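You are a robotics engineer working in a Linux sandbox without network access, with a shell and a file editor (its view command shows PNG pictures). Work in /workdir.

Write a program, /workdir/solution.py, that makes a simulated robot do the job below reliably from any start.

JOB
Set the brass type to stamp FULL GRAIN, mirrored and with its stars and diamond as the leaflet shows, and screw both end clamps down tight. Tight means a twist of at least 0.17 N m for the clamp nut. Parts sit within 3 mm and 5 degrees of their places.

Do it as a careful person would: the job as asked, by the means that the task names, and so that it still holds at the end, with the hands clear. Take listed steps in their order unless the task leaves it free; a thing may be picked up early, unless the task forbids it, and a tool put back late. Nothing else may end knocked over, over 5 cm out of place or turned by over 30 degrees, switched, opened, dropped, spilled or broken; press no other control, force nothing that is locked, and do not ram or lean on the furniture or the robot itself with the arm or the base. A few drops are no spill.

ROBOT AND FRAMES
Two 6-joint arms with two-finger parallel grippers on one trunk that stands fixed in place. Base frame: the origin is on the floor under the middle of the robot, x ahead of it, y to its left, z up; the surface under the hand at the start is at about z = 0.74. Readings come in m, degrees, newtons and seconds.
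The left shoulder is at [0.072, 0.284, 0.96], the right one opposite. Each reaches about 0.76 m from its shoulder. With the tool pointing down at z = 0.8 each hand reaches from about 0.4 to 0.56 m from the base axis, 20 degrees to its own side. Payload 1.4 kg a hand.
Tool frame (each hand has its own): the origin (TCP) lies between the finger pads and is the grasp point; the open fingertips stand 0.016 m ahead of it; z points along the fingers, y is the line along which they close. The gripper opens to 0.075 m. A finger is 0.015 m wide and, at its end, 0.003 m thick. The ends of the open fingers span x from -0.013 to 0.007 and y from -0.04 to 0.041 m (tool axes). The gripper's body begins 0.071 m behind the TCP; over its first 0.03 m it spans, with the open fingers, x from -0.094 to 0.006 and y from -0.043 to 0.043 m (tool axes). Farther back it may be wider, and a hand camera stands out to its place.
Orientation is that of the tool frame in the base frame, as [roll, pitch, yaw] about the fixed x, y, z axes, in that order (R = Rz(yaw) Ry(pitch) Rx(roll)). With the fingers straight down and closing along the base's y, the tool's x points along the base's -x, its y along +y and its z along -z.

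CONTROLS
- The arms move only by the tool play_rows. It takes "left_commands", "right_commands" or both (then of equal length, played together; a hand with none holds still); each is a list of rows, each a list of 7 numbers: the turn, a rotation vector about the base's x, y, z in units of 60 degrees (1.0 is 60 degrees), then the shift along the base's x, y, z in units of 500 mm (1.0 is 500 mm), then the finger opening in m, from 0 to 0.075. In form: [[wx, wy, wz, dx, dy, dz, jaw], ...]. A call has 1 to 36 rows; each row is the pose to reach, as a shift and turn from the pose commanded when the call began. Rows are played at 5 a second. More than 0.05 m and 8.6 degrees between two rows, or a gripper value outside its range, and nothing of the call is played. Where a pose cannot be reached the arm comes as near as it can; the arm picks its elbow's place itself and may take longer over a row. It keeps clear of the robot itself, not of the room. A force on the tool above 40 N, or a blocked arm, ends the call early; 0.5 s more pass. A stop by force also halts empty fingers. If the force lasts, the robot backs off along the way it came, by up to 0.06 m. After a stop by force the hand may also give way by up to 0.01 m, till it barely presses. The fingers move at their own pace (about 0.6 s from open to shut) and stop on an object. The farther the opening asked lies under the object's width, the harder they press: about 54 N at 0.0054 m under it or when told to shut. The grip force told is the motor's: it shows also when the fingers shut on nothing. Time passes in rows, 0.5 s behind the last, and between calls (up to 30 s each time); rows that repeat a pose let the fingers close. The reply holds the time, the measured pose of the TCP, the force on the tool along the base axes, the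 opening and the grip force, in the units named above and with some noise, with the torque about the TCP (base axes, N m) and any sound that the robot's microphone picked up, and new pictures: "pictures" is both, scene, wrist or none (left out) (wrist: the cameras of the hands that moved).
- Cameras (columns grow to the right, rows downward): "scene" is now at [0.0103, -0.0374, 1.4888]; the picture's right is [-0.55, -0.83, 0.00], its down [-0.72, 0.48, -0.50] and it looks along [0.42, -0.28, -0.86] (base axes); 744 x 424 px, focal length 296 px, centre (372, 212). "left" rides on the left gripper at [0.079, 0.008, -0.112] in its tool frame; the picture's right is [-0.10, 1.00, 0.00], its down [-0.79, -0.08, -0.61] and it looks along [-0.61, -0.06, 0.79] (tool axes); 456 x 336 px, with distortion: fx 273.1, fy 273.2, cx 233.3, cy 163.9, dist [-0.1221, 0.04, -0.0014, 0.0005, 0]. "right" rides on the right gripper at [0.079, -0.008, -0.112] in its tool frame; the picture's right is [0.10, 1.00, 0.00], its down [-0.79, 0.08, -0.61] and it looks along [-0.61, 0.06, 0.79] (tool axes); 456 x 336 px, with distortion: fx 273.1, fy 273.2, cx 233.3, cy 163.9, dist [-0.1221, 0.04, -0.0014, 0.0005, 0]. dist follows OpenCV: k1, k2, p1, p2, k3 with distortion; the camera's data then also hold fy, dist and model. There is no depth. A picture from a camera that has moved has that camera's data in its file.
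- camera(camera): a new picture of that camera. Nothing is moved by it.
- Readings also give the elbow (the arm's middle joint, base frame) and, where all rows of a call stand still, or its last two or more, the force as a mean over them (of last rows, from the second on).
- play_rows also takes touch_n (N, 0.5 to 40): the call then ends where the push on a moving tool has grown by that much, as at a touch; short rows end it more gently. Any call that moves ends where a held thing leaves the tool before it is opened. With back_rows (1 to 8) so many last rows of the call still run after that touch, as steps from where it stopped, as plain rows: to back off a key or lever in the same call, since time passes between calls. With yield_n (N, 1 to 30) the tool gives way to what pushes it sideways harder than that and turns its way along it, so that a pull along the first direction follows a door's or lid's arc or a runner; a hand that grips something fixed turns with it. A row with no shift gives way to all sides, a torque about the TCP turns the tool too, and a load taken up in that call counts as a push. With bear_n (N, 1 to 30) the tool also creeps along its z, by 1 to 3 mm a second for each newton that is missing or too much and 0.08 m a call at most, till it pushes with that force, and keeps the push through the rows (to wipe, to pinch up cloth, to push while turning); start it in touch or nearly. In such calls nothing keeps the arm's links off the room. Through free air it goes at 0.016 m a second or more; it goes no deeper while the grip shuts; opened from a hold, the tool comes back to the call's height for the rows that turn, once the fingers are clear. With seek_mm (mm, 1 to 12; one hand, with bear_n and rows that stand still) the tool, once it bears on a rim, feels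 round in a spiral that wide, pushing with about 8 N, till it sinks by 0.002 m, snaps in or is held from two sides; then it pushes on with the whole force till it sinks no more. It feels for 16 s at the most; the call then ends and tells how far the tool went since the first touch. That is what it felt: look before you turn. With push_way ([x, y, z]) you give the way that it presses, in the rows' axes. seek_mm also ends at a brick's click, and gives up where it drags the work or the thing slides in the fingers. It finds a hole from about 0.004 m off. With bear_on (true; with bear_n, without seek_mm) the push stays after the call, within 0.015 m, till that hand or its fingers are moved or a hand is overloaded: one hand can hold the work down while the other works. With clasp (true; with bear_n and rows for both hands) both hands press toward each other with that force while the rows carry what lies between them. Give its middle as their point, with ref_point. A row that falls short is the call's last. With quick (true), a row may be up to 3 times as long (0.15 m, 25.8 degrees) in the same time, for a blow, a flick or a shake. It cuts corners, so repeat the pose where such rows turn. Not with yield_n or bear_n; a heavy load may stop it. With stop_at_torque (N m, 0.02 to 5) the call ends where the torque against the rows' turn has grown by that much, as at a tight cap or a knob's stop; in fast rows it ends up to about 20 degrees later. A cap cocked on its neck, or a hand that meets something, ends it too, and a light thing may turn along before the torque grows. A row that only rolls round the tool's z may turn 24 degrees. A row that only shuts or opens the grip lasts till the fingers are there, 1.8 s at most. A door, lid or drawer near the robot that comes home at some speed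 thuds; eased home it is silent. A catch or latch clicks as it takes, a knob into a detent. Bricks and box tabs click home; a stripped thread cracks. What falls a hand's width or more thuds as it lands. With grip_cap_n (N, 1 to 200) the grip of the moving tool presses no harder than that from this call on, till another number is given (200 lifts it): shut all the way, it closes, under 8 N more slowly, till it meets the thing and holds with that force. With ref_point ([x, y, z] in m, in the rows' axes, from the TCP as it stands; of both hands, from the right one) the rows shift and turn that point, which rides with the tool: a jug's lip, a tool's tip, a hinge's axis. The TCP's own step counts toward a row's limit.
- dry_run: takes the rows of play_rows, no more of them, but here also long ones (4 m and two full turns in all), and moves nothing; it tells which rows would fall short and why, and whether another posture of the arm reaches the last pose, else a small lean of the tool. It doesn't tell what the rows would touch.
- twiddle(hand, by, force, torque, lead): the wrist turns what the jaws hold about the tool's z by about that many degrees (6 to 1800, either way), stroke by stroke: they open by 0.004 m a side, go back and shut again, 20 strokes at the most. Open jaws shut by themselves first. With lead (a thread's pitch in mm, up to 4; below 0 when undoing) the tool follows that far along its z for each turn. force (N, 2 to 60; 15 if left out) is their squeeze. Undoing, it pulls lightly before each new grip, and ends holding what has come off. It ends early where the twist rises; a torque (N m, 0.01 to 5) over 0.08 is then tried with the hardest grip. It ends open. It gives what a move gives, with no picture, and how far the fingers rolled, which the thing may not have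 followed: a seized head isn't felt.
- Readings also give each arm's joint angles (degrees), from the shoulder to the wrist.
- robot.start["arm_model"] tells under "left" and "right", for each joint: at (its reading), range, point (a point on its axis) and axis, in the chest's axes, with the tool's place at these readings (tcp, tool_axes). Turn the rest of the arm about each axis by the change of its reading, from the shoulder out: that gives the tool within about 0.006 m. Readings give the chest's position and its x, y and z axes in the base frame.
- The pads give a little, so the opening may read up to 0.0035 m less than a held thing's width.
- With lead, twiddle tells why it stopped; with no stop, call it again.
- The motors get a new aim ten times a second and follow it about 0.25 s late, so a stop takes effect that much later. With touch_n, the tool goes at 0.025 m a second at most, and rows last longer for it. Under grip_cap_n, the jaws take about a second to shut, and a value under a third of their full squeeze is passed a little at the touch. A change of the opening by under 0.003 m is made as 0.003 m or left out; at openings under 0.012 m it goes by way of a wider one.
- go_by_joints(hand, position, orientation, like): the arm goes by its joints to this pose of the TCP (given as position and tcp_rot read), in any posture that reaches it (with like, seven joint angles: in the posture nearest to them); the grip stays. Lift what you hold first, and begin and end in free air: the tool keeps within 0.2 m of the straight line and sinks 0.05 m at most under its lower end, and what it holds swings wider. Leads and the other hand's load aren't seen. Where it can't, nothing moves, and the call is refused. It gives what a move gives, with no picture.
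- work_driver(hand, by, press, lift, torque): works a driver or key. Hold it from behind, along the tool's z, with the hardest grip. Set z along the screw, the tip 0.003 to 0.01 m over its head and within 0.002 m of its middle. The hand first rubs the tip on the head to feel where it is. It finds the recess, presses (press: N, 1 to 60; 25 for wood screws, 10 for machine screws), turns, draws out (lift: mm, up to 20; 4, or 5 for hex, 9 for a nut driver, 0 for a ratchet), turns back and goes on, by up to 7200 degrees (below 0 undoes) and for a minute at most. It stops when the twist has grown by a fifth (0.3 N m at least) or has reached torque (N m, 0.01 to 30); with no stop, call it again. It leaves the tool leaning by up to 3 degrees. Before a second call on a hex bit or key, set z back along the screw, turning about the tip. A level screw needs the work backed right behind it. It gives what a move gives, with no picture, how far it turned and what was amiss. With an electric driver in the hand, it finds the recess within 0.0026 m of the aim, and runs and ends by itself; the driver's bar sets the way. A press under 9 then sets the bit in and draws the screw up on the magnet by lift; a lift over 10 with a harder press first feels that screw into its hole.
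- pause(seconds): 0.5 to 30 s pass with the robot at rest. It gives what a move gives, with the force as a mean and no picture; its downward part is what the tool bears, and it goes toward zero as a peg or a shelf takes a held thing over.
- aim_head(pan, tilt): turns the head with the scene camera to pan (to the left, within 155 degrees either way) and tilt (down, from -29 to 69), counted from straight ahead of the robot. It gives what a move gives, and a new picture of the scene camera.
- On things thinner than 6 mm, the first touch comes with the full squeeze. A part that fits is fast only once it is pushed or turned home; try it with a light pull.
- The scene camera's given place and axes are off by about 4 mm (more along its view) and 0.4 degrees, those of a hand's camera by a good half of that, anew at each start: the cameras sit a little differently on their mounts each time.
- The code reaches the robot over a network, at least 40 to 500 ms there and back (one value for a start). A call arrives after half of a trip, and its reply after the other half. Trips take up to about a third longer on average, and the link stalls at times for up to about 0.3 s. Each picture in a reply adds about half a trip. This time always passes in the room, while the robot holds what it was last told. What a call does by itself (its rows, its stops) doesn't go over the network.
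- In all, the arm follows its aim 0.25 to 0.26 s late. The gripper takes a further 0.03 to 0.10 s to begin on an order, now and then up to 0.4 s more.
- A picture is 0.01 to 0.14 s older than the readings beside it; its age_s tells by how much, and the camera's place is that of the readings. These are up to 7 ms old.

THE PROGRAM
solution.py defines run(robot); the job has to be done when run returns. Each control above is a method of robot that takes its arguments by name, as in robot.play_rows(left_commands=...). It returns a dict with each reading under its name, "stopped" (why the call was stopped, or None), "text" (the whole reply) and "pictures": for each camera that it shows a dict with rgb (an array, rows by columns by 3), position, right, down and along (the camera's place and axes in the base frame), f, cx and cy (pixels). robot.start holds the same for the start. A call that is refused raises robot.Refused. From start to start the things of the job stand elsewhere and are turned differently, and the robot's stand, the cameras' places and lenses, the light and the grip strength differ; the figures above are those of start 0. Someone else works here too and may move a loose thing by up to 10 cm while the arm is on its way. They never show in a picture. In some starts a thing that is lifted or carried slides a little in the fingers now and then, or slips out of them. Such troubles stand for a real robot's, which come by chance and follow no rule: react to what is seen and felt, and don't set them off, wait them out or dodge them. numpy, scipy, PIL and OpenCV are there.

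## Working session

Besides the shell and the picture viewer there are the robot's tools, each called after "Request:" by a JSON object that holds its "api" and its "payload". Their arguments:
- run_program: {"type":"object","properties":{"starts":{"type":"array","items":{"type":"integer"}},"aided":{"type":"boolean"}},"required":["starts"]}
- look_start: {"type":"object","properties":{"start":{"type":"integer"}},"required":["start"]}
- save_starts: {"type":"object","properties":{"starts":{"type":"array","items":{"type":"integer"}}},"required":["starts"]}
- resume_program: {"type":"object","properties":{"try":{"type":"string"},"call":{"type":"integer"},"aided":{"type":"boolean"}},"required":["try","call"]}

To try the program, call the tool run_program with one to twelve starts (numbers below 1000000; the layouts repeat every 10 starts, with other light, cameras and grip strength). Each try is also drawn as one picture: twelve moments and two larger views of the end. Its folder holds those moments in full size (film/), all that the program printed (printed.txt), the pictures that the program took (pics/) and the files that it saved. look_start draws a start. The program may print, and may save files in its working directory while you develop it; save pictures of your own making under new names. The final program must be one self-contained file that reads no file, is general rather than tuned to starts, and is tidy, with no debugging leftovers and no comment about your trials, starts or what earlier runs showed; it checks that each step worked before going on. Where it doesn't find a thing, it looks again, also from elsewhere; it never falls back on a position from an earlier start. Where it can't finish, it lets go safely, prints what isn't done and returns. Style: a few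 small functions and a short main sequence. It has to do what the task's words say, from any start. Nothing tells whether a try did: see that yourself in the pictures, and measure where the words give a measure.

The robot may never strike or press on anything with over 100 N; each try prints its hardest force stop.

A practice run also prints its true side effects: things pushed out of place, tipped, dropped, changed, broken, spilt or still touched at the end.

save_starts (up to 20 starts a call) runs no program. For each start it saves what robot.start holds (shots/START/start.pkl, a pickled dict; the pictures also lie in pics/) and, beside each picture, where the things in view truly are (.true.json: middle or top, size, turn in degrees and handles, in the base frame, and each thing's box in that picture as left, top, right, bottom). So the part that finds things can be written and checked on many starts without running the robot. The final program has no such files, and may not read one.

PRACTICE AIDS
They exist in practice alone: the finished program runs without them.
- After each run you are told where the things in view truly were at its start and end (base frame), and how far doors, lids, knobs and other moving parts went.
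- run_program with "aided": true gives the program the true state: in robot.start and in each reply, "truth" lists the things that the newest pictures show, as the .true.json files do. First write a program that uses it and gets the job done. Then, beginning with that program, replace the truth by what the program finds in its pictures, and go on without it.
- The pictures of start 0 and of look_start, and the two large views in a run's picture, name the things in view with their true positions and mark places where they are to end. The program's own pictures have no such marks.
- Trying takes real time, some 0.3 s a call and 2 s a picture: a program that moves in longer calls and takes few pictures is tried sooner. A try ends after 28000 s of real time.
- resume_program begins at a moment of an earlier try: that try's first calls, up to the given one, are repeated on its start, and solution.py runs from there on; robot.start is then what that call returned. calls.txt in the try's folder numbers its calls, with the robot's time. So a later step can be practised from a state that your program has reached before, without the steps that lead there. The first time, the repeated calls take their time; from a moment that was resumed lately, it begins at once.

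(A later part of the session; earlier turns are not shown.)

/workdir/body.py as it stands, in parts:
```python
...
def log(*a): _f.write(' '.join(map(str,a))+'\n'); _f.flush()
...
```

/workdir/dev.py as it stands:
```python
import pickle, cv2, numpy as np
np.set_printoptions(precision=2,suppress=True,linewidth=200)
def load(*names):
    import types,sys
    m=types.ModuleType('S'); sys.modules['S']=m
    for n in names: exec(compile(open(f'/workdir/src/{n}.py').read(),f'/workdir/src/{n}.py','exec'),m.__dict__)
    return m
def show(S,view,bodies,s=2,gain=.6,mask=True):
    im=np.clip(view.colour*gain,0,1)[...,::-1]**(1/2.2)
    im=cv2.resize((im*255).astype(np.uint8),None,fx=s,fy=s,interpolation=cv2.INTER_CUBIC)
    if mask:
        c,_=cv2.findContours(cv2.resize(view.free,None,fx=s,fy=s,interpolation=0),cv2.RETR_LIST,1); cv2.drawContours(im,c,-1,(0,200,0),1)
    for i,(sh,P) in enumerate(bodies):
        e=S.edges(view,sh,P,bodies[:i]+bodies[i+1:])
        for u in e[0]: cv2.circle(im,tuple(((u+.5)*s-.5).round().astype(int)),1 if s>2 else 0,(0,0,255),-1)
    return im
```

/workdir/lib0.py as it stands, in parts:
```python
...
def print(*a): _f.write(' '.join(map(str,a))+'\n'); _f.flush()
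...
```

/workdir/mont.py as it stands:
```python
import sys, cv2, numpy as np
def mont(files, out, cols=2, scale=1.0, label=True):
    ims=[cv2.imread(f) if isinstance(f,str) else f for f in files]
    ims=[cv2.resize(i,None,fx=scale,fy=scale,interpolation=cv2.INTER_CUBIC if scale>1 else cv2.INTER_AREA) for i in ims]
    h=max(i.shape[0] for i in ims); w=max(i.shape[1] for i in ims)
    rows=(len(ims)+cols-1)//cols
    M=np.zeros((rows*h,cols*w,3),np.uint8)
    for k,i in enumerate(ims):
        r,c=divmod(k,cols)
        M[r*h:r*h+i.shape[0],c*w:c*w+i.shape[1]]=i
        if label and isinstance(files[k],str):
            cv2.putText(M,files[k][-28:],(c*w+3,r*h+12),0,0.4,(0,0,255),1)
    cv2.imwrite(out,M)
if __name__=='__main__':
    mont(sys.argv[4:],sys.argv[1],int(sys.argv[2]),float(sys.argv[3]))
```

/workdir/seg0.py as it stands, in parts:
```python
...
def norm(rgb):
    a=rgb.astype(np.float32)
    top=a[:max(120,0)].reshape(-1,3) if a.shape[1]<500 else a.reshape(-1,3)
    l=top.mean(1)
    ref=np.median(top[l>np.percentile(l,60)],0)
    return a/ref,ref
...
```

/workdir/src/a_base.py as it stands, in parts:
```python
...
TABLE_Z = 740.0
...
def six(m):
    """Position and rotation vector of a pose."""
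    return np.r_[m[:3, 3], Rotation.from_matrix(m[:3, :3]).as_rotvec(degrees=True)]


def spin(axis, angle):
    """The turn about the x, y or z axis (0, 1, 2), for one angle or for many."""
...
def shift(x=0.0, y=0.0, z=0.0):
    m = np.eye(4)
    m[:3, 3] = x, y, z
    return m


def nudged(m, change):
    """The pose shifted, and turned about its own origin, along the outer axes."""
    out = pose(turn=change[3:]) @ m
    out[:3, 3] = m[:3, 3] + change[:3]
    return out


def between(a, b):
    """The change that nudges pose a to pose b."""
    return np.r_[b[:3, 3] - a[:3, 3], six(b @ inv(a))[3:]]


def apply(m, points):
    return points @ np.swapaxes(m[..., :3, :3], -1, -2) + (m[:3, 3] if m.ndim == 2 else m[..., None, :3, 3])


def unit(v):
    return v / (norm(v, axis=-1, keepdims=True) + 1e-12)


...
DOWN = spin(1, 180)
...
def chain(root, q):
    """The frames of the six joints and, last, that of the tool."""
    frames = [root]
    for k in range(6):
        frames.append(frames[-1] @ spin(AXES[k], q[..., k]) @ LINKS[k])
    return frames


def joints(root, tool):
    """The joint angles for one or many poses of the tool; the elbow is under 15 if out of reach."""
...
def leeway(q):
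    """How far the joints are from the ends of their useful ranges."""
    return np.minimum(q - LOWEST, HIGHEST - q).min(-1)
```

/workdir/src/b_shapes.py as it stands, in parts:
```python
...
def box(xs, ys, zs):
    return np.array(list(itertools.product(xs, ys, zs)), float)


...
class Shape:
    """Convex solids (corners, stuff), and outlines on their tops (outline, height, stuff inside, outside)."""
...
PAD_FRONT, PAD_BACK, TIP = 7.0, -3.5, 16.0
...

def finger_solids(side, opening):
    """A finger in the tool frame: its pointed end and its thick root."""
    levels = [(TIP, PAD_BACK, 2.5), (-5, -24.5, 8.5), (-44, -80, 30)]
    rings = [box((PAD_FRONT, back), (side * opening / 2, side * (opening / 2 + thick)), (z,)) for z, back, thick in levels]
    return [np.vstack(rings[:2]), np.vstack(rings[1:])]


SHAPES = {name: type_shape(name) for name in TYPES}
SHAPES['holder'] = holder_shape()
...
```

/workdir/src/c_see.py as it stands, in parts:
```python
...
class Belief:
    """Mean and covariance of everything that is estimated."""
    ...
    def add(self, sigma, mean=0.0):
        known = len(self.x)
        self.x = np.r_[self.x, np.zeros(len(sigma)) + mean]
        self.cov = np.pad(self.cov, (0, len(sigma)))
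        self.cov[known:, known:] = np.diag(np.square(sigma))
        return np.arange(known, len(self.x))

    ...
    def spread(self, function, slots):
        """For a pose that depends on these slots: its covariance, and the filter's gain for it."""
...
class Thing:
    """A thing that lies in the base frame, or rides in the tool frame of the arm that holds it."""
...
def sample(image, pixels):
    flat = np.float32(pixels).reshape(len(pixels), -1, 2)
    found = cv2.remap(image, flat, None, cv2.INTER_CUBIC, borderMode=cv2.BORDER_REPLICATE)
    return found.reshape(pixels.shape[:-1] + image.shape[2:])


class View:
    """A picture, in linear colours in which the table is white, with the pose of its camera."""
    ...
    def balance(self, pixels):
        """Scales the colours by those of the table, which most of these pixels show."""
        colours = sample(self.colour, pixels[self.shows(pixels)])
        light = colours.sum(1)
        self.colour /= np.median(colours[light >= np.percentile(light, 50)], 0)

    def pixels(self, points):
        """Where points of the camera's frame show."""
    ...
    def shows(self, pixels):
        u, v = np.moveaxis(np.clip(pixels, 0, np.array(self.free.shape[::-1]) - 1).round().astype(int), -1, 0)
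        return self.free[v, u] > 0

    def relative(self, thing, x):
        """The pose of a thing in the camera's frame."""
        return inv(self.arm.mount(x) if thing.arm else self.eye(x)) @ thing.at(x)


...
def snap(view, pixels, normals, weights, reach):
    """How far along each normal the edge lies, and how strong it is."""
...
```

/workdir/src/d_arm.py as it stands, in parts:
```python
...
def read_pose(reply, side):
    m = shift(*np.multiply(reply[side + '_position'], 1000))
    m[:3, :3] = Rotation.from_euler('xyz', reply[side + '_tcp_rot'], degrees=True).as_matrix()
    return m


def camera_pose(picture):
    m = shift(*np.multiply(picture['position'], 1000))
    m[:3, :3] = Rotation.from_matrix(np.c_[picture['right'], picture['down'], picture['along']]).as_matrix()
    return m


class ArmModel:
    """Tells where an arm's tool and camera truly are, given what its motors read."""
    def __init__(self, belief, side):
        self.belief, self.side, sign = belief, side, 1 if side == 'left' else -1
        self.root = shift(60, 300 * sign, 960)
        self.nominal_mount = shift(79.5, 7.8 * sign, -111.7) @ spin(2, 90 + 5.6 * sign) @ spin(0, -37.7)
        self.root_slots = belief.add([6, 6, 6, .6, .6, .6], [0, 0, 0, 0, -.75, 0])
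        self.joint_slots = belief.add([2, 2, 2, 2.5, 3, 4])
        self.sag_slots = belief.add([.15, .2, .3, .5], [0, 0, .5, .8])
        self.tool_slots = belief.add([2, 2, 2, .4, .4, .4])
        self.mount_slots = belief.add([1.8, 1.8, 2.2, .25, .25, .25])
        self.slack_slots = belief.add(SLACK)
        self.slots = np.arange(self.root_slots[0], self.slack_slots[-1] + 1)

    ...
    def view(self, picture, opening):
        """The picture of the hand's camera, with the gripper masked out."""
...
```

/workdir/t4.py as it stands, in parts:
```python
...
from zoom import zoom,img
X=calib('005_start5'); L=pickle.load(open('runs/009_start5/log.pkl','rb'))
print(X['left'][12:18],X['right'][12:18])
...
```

View /workdir/v/a.png

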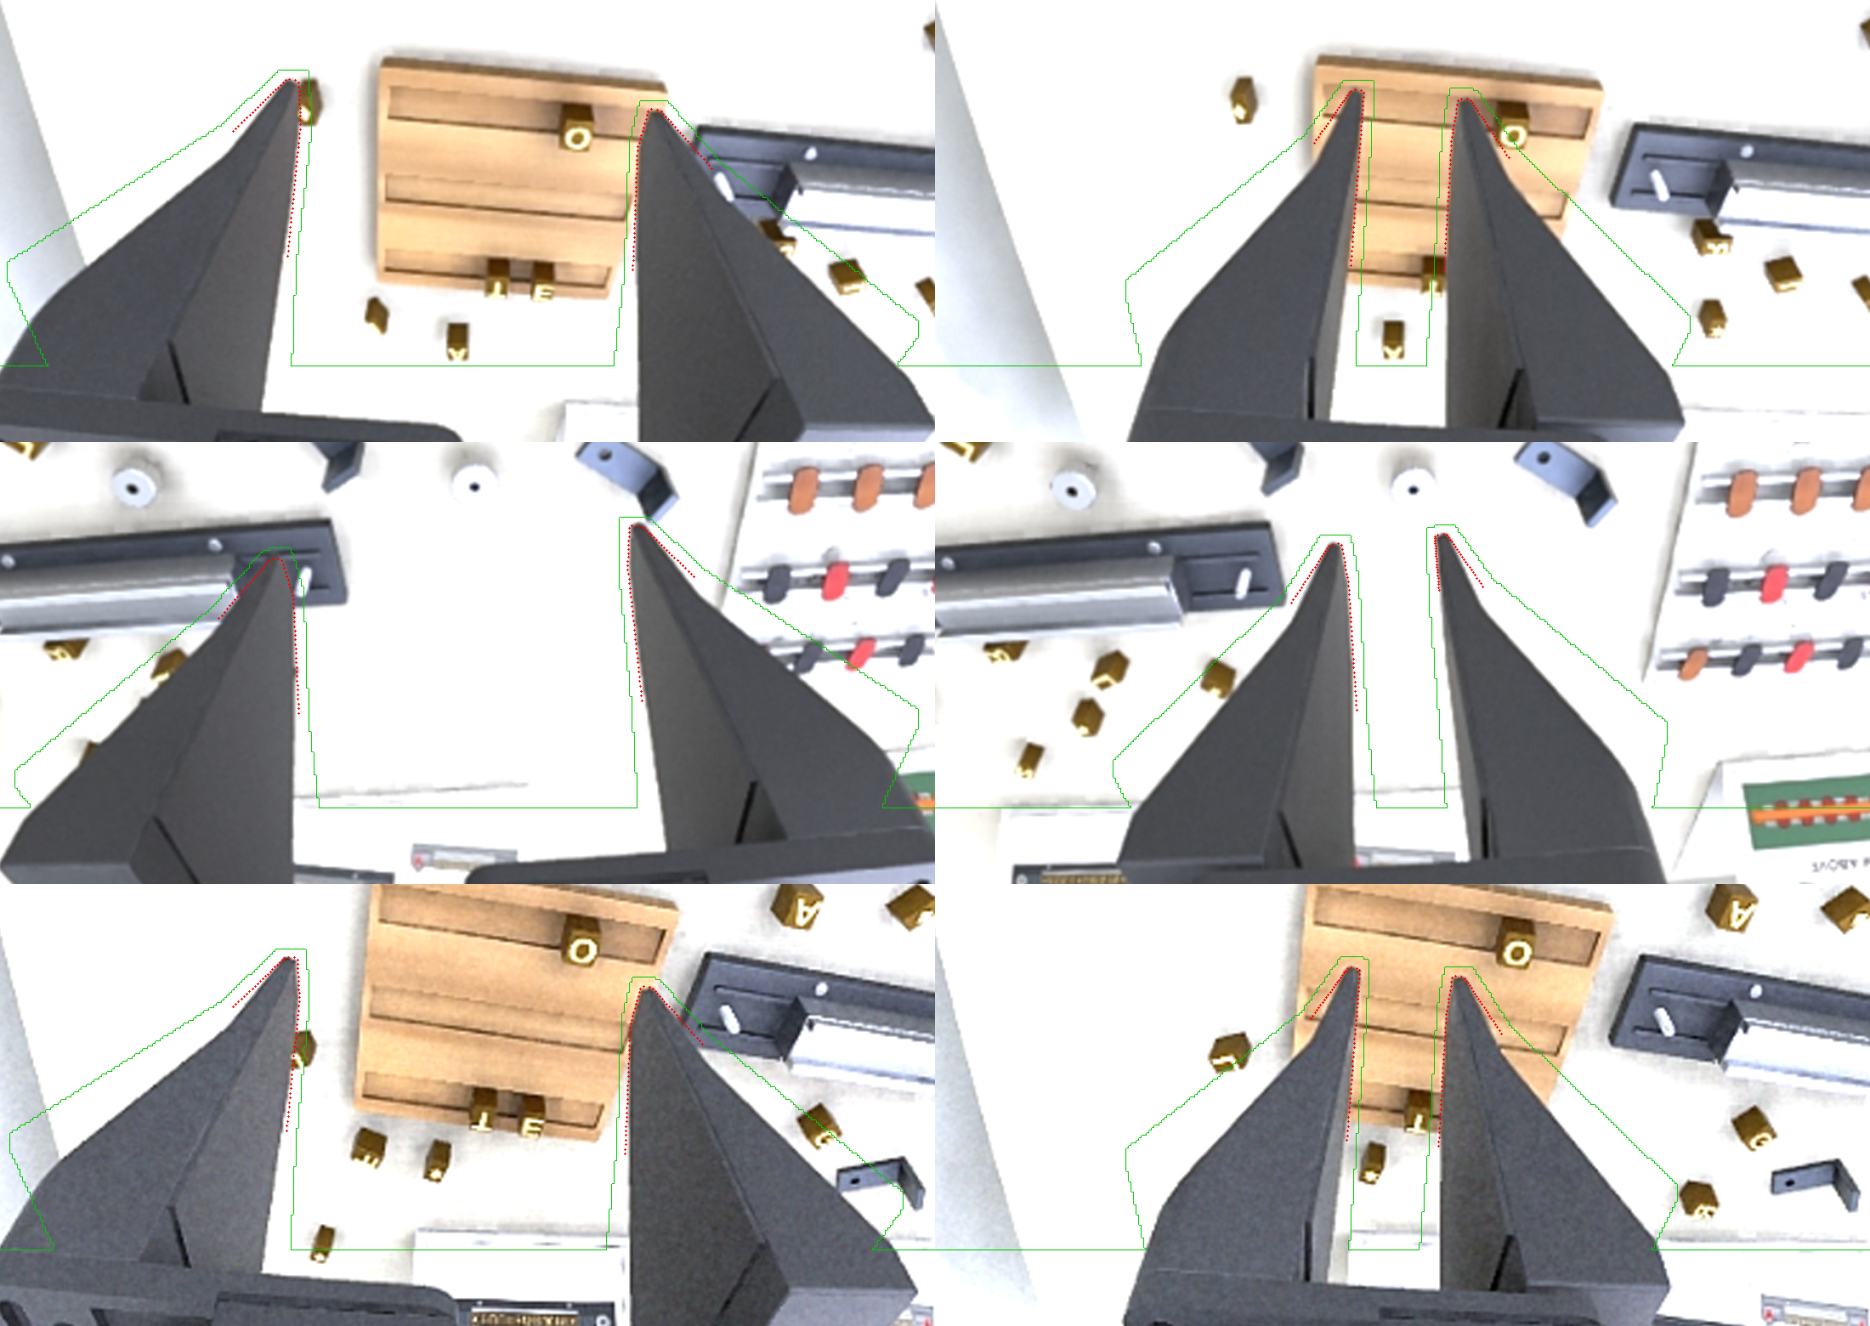

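```bash
cd /workdir && cat > t6.py <<'E'
from dev import *
from mont import mont
S=load('a_base','b_shapes','c_see','d_arm'); globals().update({k:v for k,v in vars(S).items() if k[0]!='_'})
import scipy.sparse as sp
from scipy.optimize import least_squares
V=[];cams=[]
for s in range(10):
    L=pickle.load(open(f'runs/008_start{s}/log.pkl','rb'))
    for h,k0 in(('right',2),('left',6)):
        b=Belief(); arm=ArmModel(b,h); 
        for k in (0,1,2):
            r=L[k0+k]; op=r['state'][h+'_opening']*1000
            v=arm.view(r['pictures'][h],op); v.balance(np.mgrid[10:440:10,10:230:10].T.reshape(-1,2)*1.)
            v.free[:]=0; v.free[60:238,4:-4]=1; v.op=op; v.cam=len(cams); V.append(v)
            if k==0:
                sh=Shape([(finger_solids(sd,op)[0],DARK) for sd in(1,-1)]+[(finger_solids(sd,op)[1],UNKNOWN) for sd in(1,-1)],step=1)
                t=Thing(b,'f',np.eye(4),[0]*6,sh); t.arm=arm; f=lambda x:v.relative(t,x); own,gain=b.spread(f,arm.mount_slots)
                b.x+=gain@fit(v,sh,f(b.x),own,[])[0]
        cams.append((arm.nominal_mount,b.x[arm.mount_slots]*[1,1,1,0,0,0]))
# g: outer y at tip, z1,y1,z2,y2,z3,y3, inner y at 4 back pts, tipz
g=np.array([2.5,-8,7,-42,22,-58,24,0,0,.5,1.5,16.])
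def lines(g,sd,op):
    o=[(7,g[0],g[11]),(7,g[2],g[1]),(7,g[4],g[3]),(7,g[6],g[5])]; i=[(7,g[7],g[11]),(-3.5,g[8],g[11]),(-24.5,g[9],-5),(-50,g[10],-27)]
    segs=[(o[0],o[1],16,1),(o[1],o[2],16,1),(o[2],o[3],8,1),(i[0],o[0],3,0),(i[0],i[1],8,-1),(i[1],i[2],16,-1),(i[2],i[3],10,-1)]
    X=[];D=[];O=[]
    for a,b,n,out in segs:
        a,b=np.array(a,float),np.array(b,float); X.append(a+np.outer(np.linspace(.15,.85,n),b-a)); D+=[unit(b-a)]*n; O+=[(0,out,0) if out else (1,0,1)]*n
    X=np.vstack(X)+[0,op/2,0]; f=np.array([1,sd,1]); return X*f,np.array(D)*f,np.array(O)*f
z=np.r_[g,np.concatenate([np.r_[c[1],0] for c in cams])]; ng=len(g)
def geo(z,v):
    c=z[ng+7*v.cam:][:7]; Mi=inv(nudged(cams[v.cam][0],c[:6]))
    X,D,O=map(np.vstack,zip(*[lines(z[:ng],sd,v.op) for sd in(1,-1)])); return Mi,X,D,O,c[6]
for reach in (10,8,6,4,3,2,2):
    obs=[]
    for v in V:
        Mi,X,D,O,_=geo(z,v); u=v.pixels(apply(Mi,X)); n=unit(v.pixels(apply(Mi,X+D*.01))-u)[:,::-1]*(1,-1); n*=np.sign(((v.pixels(apply(Mi,X+O*.01))-u)*n).sum(1,keepdims=True))
        off,st=snap(v,u,n,np.tile(CONTRAST[DARK,TABLE],(len(u),1)),reach); obs.append((u+off[:,None]*n,n,(st>.12)&v.shows(u)))
    def res(z,split=False):
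        out=[]
        for v,(q,n,ok) in zip(V,obs):
            Mi,X,D,O,bias=geo(z,v); out.append((((v.pixels(apply(Mi,X))-q)*n).sum(1)+bias)[ok])
        pr=(z[ng:].reshape(-1,7)/[2,2,2,.25,.25,.25,.1]).ravel()*.6
        return out if split else np.concatenate(out+[pr,[(z[7]+z[8])*30,(z[11]-16)*.1]])
    parts=res(z,True); Sp=sp.lil_matrix((len(res(z)),len(z))); r0=0
    for v,p in zip(V,parts): Sp[r0:r0+len(p),:ng]=1; Sp[r0:r0+len(p),ng+7*v.cam:ng+7*v.cam+7]=1; r0+=len(p)
    for i in range(len(z)-ng): Sp[r0+i,ng+i]=1
    Sp[-2:,:ng]=1
    from scipy.optimize._numdiff import approx_derivative, group_columns
    Sp=Sp.tocsr(); grp=group_columns(Sp)
    for it in range(2):
        r=res(z); J=approx_derivative(res,z,abs_step=1e-3,sparsity=(Sp,grp),method='2-point'); w=1/(1+(r/(reach/5))**2); w[r0:]=1
        Jw=sp.diags(w)@J; z=z-np.linalg.solve((J.T@Jw).toarray()+1e-3*np.eye(len(z)),Jw.T@r)
    print(z[:ng],np.median(abs(res(z))))
C=z[ng:].reshape(-1,7); print(C.mean(0),C.std(0)); print(C[10:12])
R=np.array([np.where(ok,((v.pixels(apply(*geo(z,v)[:2]))-q)*n).sum(1),np.nan) for v,(q,n,ok) in zip(V,obs)])
for k in range(3): print(np.nanmedian(R[k::6],0)[:77:2].round(1))
E
python t6.py 2>&1 | grep -v Warn
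```

```text
  for k in range(3): print(np.nanmedian(R[k::6],0)[:77:2].round(1))
[  2.9   -8.45   7.64 -42.12  21.58 -93.41  29.76   0.13  -0.17   0.17   2.78  18.57] 0.1439258703854357
[  2.87  -8.87   7.63 -52.64  25.78 -35.64  13.31   0.15  -0.18   0.22   2.95  18.41] 0.1100481559782821
[  2.86  -8.76   7.6  -56.38  27.2    7.48  -9.57   0.15  -0.18   0.21   2.95  18.37] 0.11254087444628548
[  2.86  -8.7    7.57 -41.08  20.83   7.9  -11.76   0.15  -0.18   0.21   2.96  18.31] 0.10159754269560711
[  2.86  -9.03   7.6  -31.49  16.94   8.02 -12.6    0.15  -0.17   0.21   2.97  18.24] 0.09131449465765692
[  2.85  -9.17   7.6  -28.82  15.73   7.6  -13.11   0.15  -0.17   0.21   2.99  18.1 ] 0.08989983142202922
[  2.85  -9.21   7.6  -30.91  16.58   7.62 -12.79   0.15  -0.17   0.22   3.    18.06] 0.08884092415521999
[ 0.37 -0.08  1.86 -0.06  0.19 -0.04  0.03] [2.23 1.61 2.54 0.1  0.09 0.17 0.02]
[[ 1.89 -0.67 -1.   -0.15  0.3  -0.08  0.03]
 [-2.71  0.48  3.3   0.05  0.27 -0.02  0.04]]
[-0.1 -0.1 -0.1 -0.1  0.   0.  -0.1 -0.  -0.1 -0.1 -0.1 -0.1 -0.1 -0.1 -0.  -0.1  nan  nan  nan  nan  0.5 -0.  -0.2 -0.   0.1  0.2 -0.1 -0.2 -0.2 -0.2 -0.3 -0.3 -0.1  0.   0.3  0.3  0.2  nan  nan]
[-0.1 -0.1 -0.1 -0.1  0.   0.  -0.  -0.  -0.  -0.1 -0.  -0.  -0.1 -0.  -0.  -0.   nan  nan  nan  0.5  0.5  0.  -0.1 -0.   0.   0.2  0.  -0.  -0.1 -0.2 -0.2 -0.2 -0.   0.1  0.2  0.1 -0.   nan  nan]
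[ 0.  -0.   0.1 -0.   0.  -0.   0.   0.   0.1  0.  -0.   0.   0.1  0.   0.  -0.   nan  nan  nan -1.5  0.4  0.1  0.1 -0.   0.   0.2  0.1 -0.1 -0.  -0.1 -0.3 -0.2 -0.   0.   0.  -0.2 -0.5  nan  nan]
```

```bash
cd /workdir && python - <<'E'
import re
s=open('src/b_shapes.py').read()
a=s.index('def finger_solids'); b=s.index('SHAPES = {')
s=s[:a]+'''def finger_solids(side, opening):
    """A finger in the tool frame: its pointed end and its thick root."""
    levels = [(TIP, PAD_BACK, 0, 2.85), (-11, -28.3, .3, 7.6), (-46, -85, 4, 22)]
    rings = [box((PAD_FRONT, back), side * (opening / 2 + np.array(ys)), (z,)) for z, back, *ys in levels]
    return [np.vstack(rings[:2]), np.vstack(rings[1:])]


'''+s[b:]
open('src/b_shapes.py','w').write(s)
s=open('src/d_arm.py').read()
s=s.replace("belief.add([2, 2, 2, .4, .4, .4])","belief.add([.7, .7, .7, .3, .3, .3])").replace("[1.8, 1.8, 2.2, .25, .25, .25]","[2.2, 1.8, 2.5, .25, .25, .25]")
open('src/d_arm.py','w').write(s)
E
python t5.py | tail -1
cat > body.py <<'E'
import pickle
class A:
    def __init__(s,robot,h):
        s.r=robot; s.h=h; s.root=shift(60,300 if h=='left' else -300,960); s.cmd=read_pose(robot.start,h)
    def go(s,p):
        q0,q1=joints(s.root,s.cmd),joints(s.root,p); assert leeway(q1)>0,q1
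        n=int(np.ceil(max(abs(q1-q0).max()/3.5,1)))
        rows=[[*map(float,d[3:]/60),*map(float,d[:3]/500),.075] for d in [between(s.cmd,p) for p in chain(s.root,q0+np.outer(np.arange(1,n+1)/n,q1-q0))[-1]]]
        s.cmd=p; return s.r.play_rows(**{s.h+'_commands':rows})
def run(robot):
    L,R=A(robot,'left'),A(robot,'right'); log=[]
    L.go(shift(230,400,990)@spin(2,30)@DOWN); R.go(shift(230,-400,990)@spin(2,-30)@DOWN)
    log.append(robot.camera(camera='scene'))
    R.go(shift(210,-170,990)@spin(2,40)@DOWN)
    log.append(robot.camera(camera='scene'))
    pickle.dump(log,open('log.pkl','wb'))
E
cat src/a_base.py src/b_shapes.py src/c_see.py src/d_arm.py body.py > solution.py; python -c "
import solution as S
print(S.joints(S.shift(60,-300,960),S.shift(230,-400,990)@S.spin(2,-30)@S.DOWN))"
```

```text
[ 0.61 -0.04 -0.12 -0.05  0.13 -0.03] [2.24 1.46 2.57 0.11 0.04 0.14]
[-3.03806310e+01 -6.71721279e+00  1.08635008e+02  7.80822050e+01
  4.66135086e-17 -3.80630983e-01]
```

Request:
{"api": "run_program", "payload": {"starts": [0,1,3,4,7,8], "aided": true}}

```text
start 0: the program ran to its end; ended at 13 s after 5 calls; force stops 0; side effects: none; picture: runs/011_start0/film.png
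truly, at the start (base frame, m): star type middle [0.466, -0.489, 0.752], turned 50.0 degrees; letter f type middle [0.455, -0.358, 0.752], turned -21.0 degrees; letter u type middle [0.447, -0.411, 0.752], turned 26.0 degrees; letter l type middle [0.528, -0.453, 0.752], turned 178.0 degrees; diamond type middle [0.567, -0.426, 0.752], turned 19.0 degrees; letter g type middle [0.512, -0.384, 0.752], turned 122.0 degrees; letter a type middle [0.45, -0.192, 0.752], turned -11.0 degrees; letter i type middle [0.541, -0.32, 0.752], turned 4.0 degrees; letter n type middle [0.305, -0.292, 0.752], turned 91.0 degrees; star type middle [0.391, -0.585, 0.752], turned 142.0 degrees; end clamp middle [0.519, -0.038, 0.757], turned 89.0 degrees; end clamp middle [0.606, -0.112, 0.757], turned 107.0 degrees; clamp nut middle [0.602, -0.238, 0.751], turned 23.0 degrees; clamp nut middle [0.563, -0.283, 0.751], turned 113.0 degrees; letter o type middle [0.25, -0.44, 0.761], turned -135.0 degrees; letter e type middle [0.338, -0.528, 0.761], turned -135.0 degrees
truly, at the end (base frame, m): letter f type middle [0.455, -0.358, 0.752], turned -21.0 degrees; letter u type middle [0.447, -0.411, 0.752], turned 26.0 degrees; letter l type middle [0.528, -0.453, 0.752], turned 178.0 degrees; diamond type middle [0.567, -0.426, 0.752], turned 19.0 degrees; letter g type middle [0.512, -0.384, 0.752], turned 122.0 degrees; letter a type middle [0.45, -0.192, 0.752], turned -11.0 degrees; letter i type middle [0.541, -0.32, 0.752], turned 4.0 degrees; letter n type middle [0.305, -0.292, 0.752], turned 91.0 degrees; end clamp middle [0.519, -0.038, 0.757], turned 89.0 degrees; end clamp middle [0.606, -0.112, 0.757], turned 107.0 degrees; clamp nut middle [0.602, -0.238, 0.751],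 turned 23.0 degrees; clamp nut middle [0.563, -0.283, 0.751], turned 113.0 degrees; letter o type middle [0.25, -0.44, 0.761], turned -135.0 degrees; type board middle [0.272, -0.506, 0.746], turned -135.0 degrees

start 1: the program ran to its end; ended at 13 s after 5 calls; force stops 0; side effects: none; picture: runs/011_start1/film.png
truly, at the start (base frame, m): star type middle [0.559, 0.121, 0.752], turned 118.0 degrees; letter f type middle [0.428, -0.053, 0.752], turned 165.0 degrees; letter u type middle [0.369, -0.027, 0.752], turned -67.0 degrees; letter l type middle [0.479, -0.405, 0.752], turned 83.0 degrees; letter l type middle [0.624, -0.21, 0.752], turned 116.0 degrees; diamond type middle [0.603, -0.175, 0.752], turned 95.0 degrees; letter g type middle [0.409, -0.403, 0.752], turned -113.0 degrees; letter r type middle [0.388, 0.117, 0.752], turned 91.0 degrees; letter a type middle [0.37, 0.048, 0.752], turned -52.0 degrees; letter i type middle [0.281, -0.154, 0.752], turned 62.0 degrees; letter n type middle [0.571, 0.009, 0.752], turned 63.0 degrees; star type middle [0.551, -0.079, 0.752], turned 126.0 degrees; end clamp middle [0.36, 0.261, 0.757], turned -14.0 degrees; end clamp middle [0.625, -0.045, 0.757], turned -169.0 degrees; clamp nut middle [0.448, 0.222, 0.751], turned -60.0 degrees; clamp nut middle [0.626, -0.124, 0.751], turned -42.0 degrees
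truly, at the end (base frame, m): star type middle [0.559, 0.121, 0.752], turned 118.0 degrees; letter f type middle [0.428, -0.053, 0.752], turned 165.0 degrees; letter u type middle [0.369, -0.027, 0.752], turned -67.0 degrees; letter l type middle [0.624, -0.21, 0.752], turned 116.0 degrees; letter g type middle [0.409, -0.403, 0.752], turned -113.0 degrees; letter r type middle [0.388, 0.117, 0.752], turned 91.0 degrees; letter a type middle [0.37, 0.048, 0.752], turned -52.0 degrees; letter i type middle [0.281, -0.154, 0.752], turned 62.0 degrees; letter n type middle [0.571, 0.009, 0.752], turned 63.0 degrees; star type middle [0.551, -0.079, 0.752], turned 126.0 degrees; end clamp middle [0.36, 0.261, 0.757], turned -14.0 degrees; end clamp middle [0.625, -0.045, 0.757], turned -169.0 degrees; clamp nut middle [0.448, 0.222, 0.751], turned -60.0 degrees; painted tab middle [0.432, 0.438, 0.757], turned -85.0 degrees; painted tab middle [0.432, 0.476, 0.757], turned -81.0 degrees; letter o type middle [0.438, -0.184, 0.761], turned -90.0 degrees

start 3: the program ran to its end; ended at 11 s after 5 calls; force stops 0; side effects: none; picture: runs/011_start3/film.png
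truly, at the start (base frame, m): star type middle [0.611, 0.107, 0.752], turned -45.0 degrees; letter f type middle [0.353, -0.252, 0.752], turned 140.0 degrees; letter u type middle [0.353, -0.18, 0.752], turned 128.0 degrees; letter l type middle [0.416, 0.015, 0.752], turned 135.0 degrees; letter l type middle [0.597, 0.032, 0.752], turned -156.0 degrees; diamond type middle [0.493, -0.338, 0.752], turned -80.0 degrees; letter g type middle [0.336, -0.067, 0.752], turned 25.0 degrees; letter r type middle [0.567, -0.033, 0.752], turned 8.0 degrees; letter a type middle [0.694, -0.236, 0.752], turned -83.0 degrees; letter i type middle [0.672, -0.297, 0.752], turned 120.0 degrees; letter n type middle [0.695, -0.074, 0.752], turned 55.0 degrees; star type middle [0.646, -0.003, 0.752], turned 96.0 degrees; end clamp middle [0.466, 0.336, 0.757], turned -126.0 degrees; end clamp middle [0.429, 0.173, 0.757], turned -151.0 degrees; clamp nut middle [0.449, 0.067, 0.751], turned -95.0 degrees; clamp nut middle [0.465, 0.253, 0.751], turned 9.0 degrees
truly, at the end (base frame, m): star type middle [0.611, 0.107, 0.752], turned -45.0 degrees; letter f type middle [0.353, -0.252, 0.752], turned 140.0 degrees; letter u type middle [0.353, -0.18, 0.752], turned 128.0 degrees; letter l type middle [0.416, 0.015, 0.752], turned 135.0 degrees; letter l type middle [0.597, 0.032, 0.752], turned -156.0 degrees; diamond type middle [0.493, -0.338, 0.752], turned -80.0 degrees; letter g type middle [0.336, -0.067, 0.752], turned 25.0 degrees; letter r type middle [0.567, -0.033, 0.752], turned 8.0 degrees; letter a type middle [0.694, -0.236, 0.752], turned -83.0 degrees; letter i type middle [0.672, -0.297, 0.752], turned 120.0 degrees; letter n type middle [0.695, -0.074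, 0.752], turned 55.0 degrees; star type middle [0.646, -0.003, 0.752], turned 96.0 degrees; end clamp middle [0.466, 0.336, 0.757], turned -126.0 degrees; end clamp middle [0.429, 0.173, 0.757], turned -151.0 degrees; clamp nut middle [0.449, 0.067, 0.751], turned -95.0 degrees; clamp nut middle [0.465, 0.253, 0.751], turned 9.0 degrees

start 4: the program ran to its end; ended at 15 s after 5 calls; force stops 0; side effects: none; picture: runs/011_start4/film.png
truly, at the start (base frame, m): star type middle [0.085, -0.542, 0.752], turned 28.0 degrees; letter u type middle [0.354, -0.408, 0.752], turned -67.0 degrees; letter l type middle [0.354, -0.194, 0.752], turned -22.0 degrees; letter l type middle [0.243, -0.213, 0.752], turned 112.0 degrees; diamond type middle [0.359, -0.516, 0.752], turned 163.0 degrees; letter g type middle [0.428, -0.475, 0.752], turned 60.0 degrees; letter r type middle [0.564, -0.356, 0.752], turned -86.0 degrees; letter a type middle [0.284, -0.299, 0.752], turned -139.0 degrees; letter i type middle [0.231, -0.33, 0.752], turned 40.0 degrees; star type middle [0.223, -0.166, 0.752], turned 174.0 degrees; end clamp middle [0.656, -0.111, 0.757], turned 43.0 degrees; end clamp middle [0.445, -0.354, 0.757], turned -3.0 degrees; clamp nut middle [0.5, -0.294, 0.751], turned -175.0 degrees; clamp nut middle [0.51, -0.098, 0.751], turned 47.0 degrees; letter e type middle [0.28, -0.485, 0.761], turned -133.0 degrees; letter t type middle [0.259, -0.508, 0.761], turned -133.0 degrees
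truly, at the end (base frame, m): letter u type middle [0.354, -0.408, 0.752], turned -67.0 degrees; letter l type middle [0.354, -0.194, 0.752], turned -22.0 degrees; letter l type middle [0.243, -0.213, 0.752], turned 112.0 degrees; diamond type middle [0.359, -0.516, 0.752], turned 163.0 degrees; letter g type middle [0.428, -0.475, 0.752], turned 60.0 degrees; letter r type middle [0.564, -0.356, 0.752], turned -86.0 degrees; letter a type middle [0.284, -0.299, 0.752], turned -139.0 degrees; letter i type middle [0.231, -0.33, 0.752], turned 40.0 degrees; star type middle [0.223, -0.166, 0.752], turned 174.0 degrees; end clamp middle [0.656, -0.111, 0.757], turned 43.0 degrees; end clamp middle [0.445, -0.354, 0.757], turned -3.0 degrees; clamp nut middle [0.5, -0.294, 0.751], turned -175.0 degrees; clamp nut middle [0.51, -0.098, 0.751], turned 47.0 degrees; letter o type middle [0.19, -0.401, 0.761], turned -133.0 degrees; type board middle [0.214, -0.466, 0.746], turned -133.0 degrees; letter e type middle [0.28, -0.485, 0.761], turned -133.0 degrees

start 7: the program ran to its end; ended at 13 s after 5 calls; force stops 0; side effects: none; picture: runs/011_start7/film.png
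truly, at the start (base frame, m): star type middle [0.594, -0.141, 0.752], turned -39.0 degrees; letter f type middle [0.64, -0.09, 0.752], turned 145.0 degrees; letter u type middle [0.345, -0.205, 0.752], turned 112.0 degrees; letter l type middle [0.612, 0.055, 0.752], turned 159.0 degrees; letter l type middle [0.382, 0.011, 0.752], turned 171.0 degrees; diamond type middle [0.532, -0.013, 0.752], turned -3.0 degrees; letter g type middle [0.531, -0.163, 0.752], turned -172.0 degrees; letter r type middle [0.331, -0.087, 0.752], turned -87.0 degrees; letter a type middle [0.482, -0.142, 0.752], turned 73.0 degrees; letter i type middle [0.33, -0.167, 0.752], turned -115.0 degrees; letter n type middle [0.31, 0.011, 0.752], turned 154.0 degrees; star type middle [0.409, -0.104, 0.752], turned -111.0 degrees; end clamp middle [0.504, 0.288, 0.757], turned 83.0 degrees; end clamp middle [0.584, 0.118, 0.757], turned -163.0 degrees; clamp nut middle [0.275, 0.117, 0.751], turned 62.0 degrees; clamp nut middle [0.553, 0.22, 0.751], turned -44.0 degrees
truly, at the end (base frame, m): star type middle [0.594, -0.141, 0.752], turned -39.0 degrees; letter f type middle [0.64, -0.09, 0.752], turned 145.0 degrees; letter u type middle [0.345, -0.205, 0.752], turned 112.0 degrees; letter l type middle [0.612, 0.055, 0.752], turned 159.0 degrees; letter l type middle [0.382, 0.011, 0.752], turned 171.0 degrees; diamond type middle [0.532, -0.013, 0.752], turned -3.0 degrees; letter g type middle [0.531, -0.163, 0.752], turned -172.0 degrees; letter r type middle [0.331, -0.087, 0.752], turned -87.0 degrees; letter a type middle [0.482, -0.142, 0.752], turned 73.0 degrees; letter i type middle [0.33, -0.167, 0.752], turned -115.0 degrees; letter n type middle [0.31, 0.011,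 0.752], turned 154.0 degrees; star type middle [0.409, -0.104, 0.752], turned -111.0 degrees; end clamp middle [0.504, 0.288, 0.757], turned 83.0 degrees; end clamp middle [0.584, 0.118, 0.757], turned -163.0 degrees; clamp nut middle [0.275, 0.117, 0.751], turned 62.0 degrees; clamp nut middle [0.553, 0.22, 0.751], turned -44.0 degrees

start 8: the program ran to its end; ended at 14 s after 5 calls; force stops 0; side effects: none; picture: runs/011_start8/film.png
truly, at the start (base frame, m): star type middle [0.644, -0.081, 0.752], turned -28.0 degrees; letter f type middle [0.389, -0.01, 0.752], turned 156.0 degrees; letter u type middle [0.534, -0.035, 0.752], turned 103.0 degrees; letter l type middle [0.566, 0.192, 0.752], turned 153.0 degrees; letter l type middle [0.73, -0.244, 0.752], turned 118.0 degrees; diamond type middle [0.374, -0.223, 0.752], turned 24.0 degrees; letter g type middle [0.565, 0.009, 0.752], turned 46.0 degrees; letter r type middle [0.512, -0.39, 0.752], turned 53.0 degrees; letter a type middle [0.67, -0.124, 0.752], turned -3.0 degrees; letter i type middle [0.378, -0.356, 0.752], turned -178.0 degrees; letter n type middle [0.584, -0.324, 0.752], turned -143.0 degrees; star type middle [0.339, -0.111, 0.752], turned -118.0 degrees; end clamp middle [0.365, -0.053, 0.757], turned 10.0 degrees; end clamp middle [0.57, 0.082, 0.757], turned 68.0 degrees; clamp nut middle [0.628, 0.078, 0.751], turned -68.0 degrees; clamp nut middle [0.395, 0.052, 0.751], turned -172.0 degrees
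truly, at the end (base frame, m): star type middle [0.644, -0.081, 0.752], turned -28.0 degrees; letter f type middle [0.389, -0.01, 0.752], turned 156.0 degrees; letter u type middle [0.534, -0.035, 0.752], turned 103.0 degrees; letter l type middle [0.566, 0.192, 0.752], turned 153.0 degrees; letter l type middle [0.73, -0.244, 0.752], turned 118.0 degrees; diamond type middle [0.374, -0.223, 0.752], turned 24.0 degrees; letter g type middle [0.565, 0.009, 0.752], turned 46.0 degrees; letter r type middle [0.512, -0.39, 0.752], turned 53.0 degrees; letter i type middle [0.378, -0.356, 0.752], turned -178.0 degrees; letter n type middle [0.584, -0.324, 0.752], turned -143.0 degrees; star type middle [0.339, -0.111, 0.752], turned -118.0 degrees; end clamp middle [0.365, -0.053, 0.757], turned 10.0 degrees; end clamp middle [0.57, 0.082, 0.757], turned 68.0 degrees; clamp nut middle [0.628, 0.078, 0.751], turned -68.0 degrees; clamp nut middle [0.395, 0.052, 0.751], turned -172.0 degrees; painted tab middle [0.432, 0.438, 0.757], turned -85.0 degrees
```

```bash
cd /workdir && cat > src/e_find.py <<'E'
# ---------------------------------------------------------------- finding things

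RESTING = [8, 8, .1, .05, .05, 8]  # How well a thing on the table is known when it is first noticed.


def locate(view, thing, others, needed=.55):
    """Fits a thing to the picture and updates the belief. Tells whether it is there, or None if it is hidden."""
    belief, slots = thing.belief, np.r_[view.slots, thing.slots]
    before = belief.x.copy()
    for _ in range(3):
        prior, gain = belief.spread(lambda x: view.relative(thing, x), slots)
        bodies = [(other.shape, view.relative(other, belief.x)) for other in others if other is not thing]
        found = fit(view, thing.shape, view.relative(thing, belief.x), prior, bodies)
        if found is None or found[2] < needed or found[0] @ inv(prior) @ found[0] > 40:
            belief.x = before
            return found and False
        change, cov, _ = found
        belief.x = belief.x + gain @ change
        if norm(change) < 6:
            break
    belief.cov = belief.cov - gain @ (prior - cov) @ gain.T
    return True


def from_above(view, eye, frame, half, step):
    """The picture as it would look from straight above the x-y plane of a frame."""
    xs, ys = (np.arange(-h, h + step / 2, step) for h in half)
    grid = np.stack([*np.meshgrid(xs, ys), np.zeros((len(ys), len(xs)))], -1)
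    pixels = view.pixels(apply(inv(eye) @ frame, grid))
    return sample(view.colour, pixels), view.shows(pixels)


def holder_guess(view, eye):
    """Where the picture looks most like a dark bar with a light middle on the bare table."""
    pattern = np.ones((29, 101), np.float32)
    pattern[4:-4, 4:-4], pattern[11:18, 25:-25] = 0, .7
    best = -1, None
    for yaw in range(-165, -14, 5):
        frame = shift(430, -50, TABLE_Z + 14) @ spin(2, yaw)
        top, shown = from_above(view, eye, frame, (600, 600), 3)
        light = np.where(shown, np.clip(top.min(2), 0, .8), 0).astype(np.float32)
        _, score, _, (u, v) = cv2.minMaxLoc(cv2.matchTemplate(light, pattern, cv2.TM_CCOEFF))
        if score > best[0]:
            best = score, frame @ shift((u + 50) * 3 - 600, (v + 14) * 3 - 600, -14)
    return best[1]

E
cat > t7.py <<'E'
from dev import *
from mont import mont
import time
S=load('a_base','b_shapes','c_see','d_arm','e_find'); globals().update({k:v for k,v in vars(S).items() if k[0]!='_'})
out=[]; HP={}
for s,f,k in [(s,f'runs/011_start{s}/log.pkl',0) for s in (0,1,3,4,7,8)]+[(5,'runs/009_start5/log.pkl',0),(2,'runs/005_start12/log.pkl',0),(6,'runs/008_start6/log.pkl',0),(9,'runs/008_start9/log.pkl',0)]:
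    p=pickle.load(open(f,'rb'))[k]['pictures']['scene']; b=Belief(); sl=b.add([4,4,6,.4,.4,.4]); C=camera_pose(p)
    v=View(p,lambda x:nudged(C,x[sl]),sl); v.balance(v.pixels(apply(inv(C),np.array([(x,y,740.) for x in range(250,650,20) for y in range(-400,300,20)]))))
    t=time.time(); H=holder_guess(v,C); h=Thing(b,'holder',H,RESTING); ok=locate(v,h,[],.4); H2=h.at(); HP[s]=H2
    print(s,ok,six(H)[[0,1,5]],six(H2)[[0,1,5]],round(time.time()-t,2))
    top,sh=from_above(v,v.eye(b.x),H2@shift(100,100),(550,450),1.8); im=(np.clip(top*.6,0,1)[::-1,:,::-1]**(1/2.2)*255).astype(np.uint8).copy()
    for a in range(-400,700,100):
        for c in range(-300,600,100): cv2.circle(im,(int((a+450)/1.8),int((550-c)/1.8)),2,(0,0,255) if a and c else (0,200,0),-1)
    cv2.putText(im,str(s),(3,20),0,.8,(0,0,255),2); out.append(im)
mont(out[:9],'v/a.png',3,1); pickle.dump(HP,open('hp.pkl','wb'))
for s in range(10):
    L=pickle.load(open(f'runs/008_start{s}/log.pkl','rb')); T={}
    for r in L:
        for t in r.get('truth',[]): T[(t['name'],tuple(t['centre']))]=t
    P=np.array([apply(inv(HP[s]),np.array(t['centre'])*1000) for t in T.values() if t['centre'][2]<.758 and any(w in t['name'] for w in('type','clamp')) and 'board' not in t['name']])
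    print(s,len(P),P.min(0)[:2].round(),P.max(0)[:2].round(),{t['name']:(apply(inv(HP[s]),np.array(t['centre'])*1000)[:2].round().tolist(),t['size']) for t in T.values() if 'board' in t['name'] or ' o ' in t['name']},[apply(inv(HP[s]),np.array(t['centre'])*1000)[:2].round().tolist() for t in T.values() if 'tab' in t['name']][:1])
E
python t7.py
```

```text
0 True [ 427.88 -306.68 -135.  ] [ 429.72 -307.69 -134.62] 0.82
1 True [463.  28. -90.] [468.29  28.85 -90.24] 0.93
3 True [511.  31. -90.] [521.28  33.3  -89.84] 0.91
4 True [ 393.94 -272.74 -135.  ] [ 395.62 -272.45 -134.81] 0.81
7 True [472.  31. -90.] [480.06  33.89 -89.97] 0.89
8 True [469.  34. -90.] [471.61  34.89 -90.16] 0.86
5 True [463.  25. -90.] [469.72  28.46 -90.09] 0.9
2 True [469. -20. -90.] [471.22 -19.27 -89.73] 0.81
6 False [ 157. -278.  -90.] [ 157. -278.  -90.] 0.89
9 True [478.  31. -90.] [480.24  32.32 -90.55] 0.77
0 16 [-263. -126.] [421. 181.] {'letter o type': ([220.0, -35.0], [0.016, 0.02, 0.023])} []
1 16 [-232. -187.] [434. 158.] {'letter o type': ([213.0, -29.0], [0.016, 0.02, 0.023])} [[-409.0, -38.0]]
2 16 [-294. -219.] [306. 167.] {'letter o type': ([215.0, -34.0], [0.016, 0.02, 0.023])} []
3 16 [-303. -186.] [371. 173.] {} []
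4 16 [-298. -197.] [427. 178.] {'letter o type': ([236.0, -55.0], [0.016, 0.02, 0.023])} []
5 16 [-234. -199.] [364. 261.] {'letter o type': ([213.0, -31.0], [0.016, 0.02, 0.023])} [[-409.0, -38.0]]
6 16 [-515.   93.] [ 71. 563.] {'letter o type': ([-94.0, 281.0], [0.016, 0.02, 0.023])} [[-716.0, 275.0]]
7 16 [-254. -205.] [239. 160.] {} [[-404.0, -48.0]]
8 16 [-157. -132.] [425. 259.] {'letter o type': ([219.0, -33.0], [0.016, 0.02, 0.023]), 'type board': ([250.0, 29.0], [0.164, 0.17, 0.013])} []
9 16 [-303. -147.] [389. 158.] {'letter o type': ([217.0, -40.0], [0.016, 0.02, 0.023])} [[-405.0, -52.0]]
```

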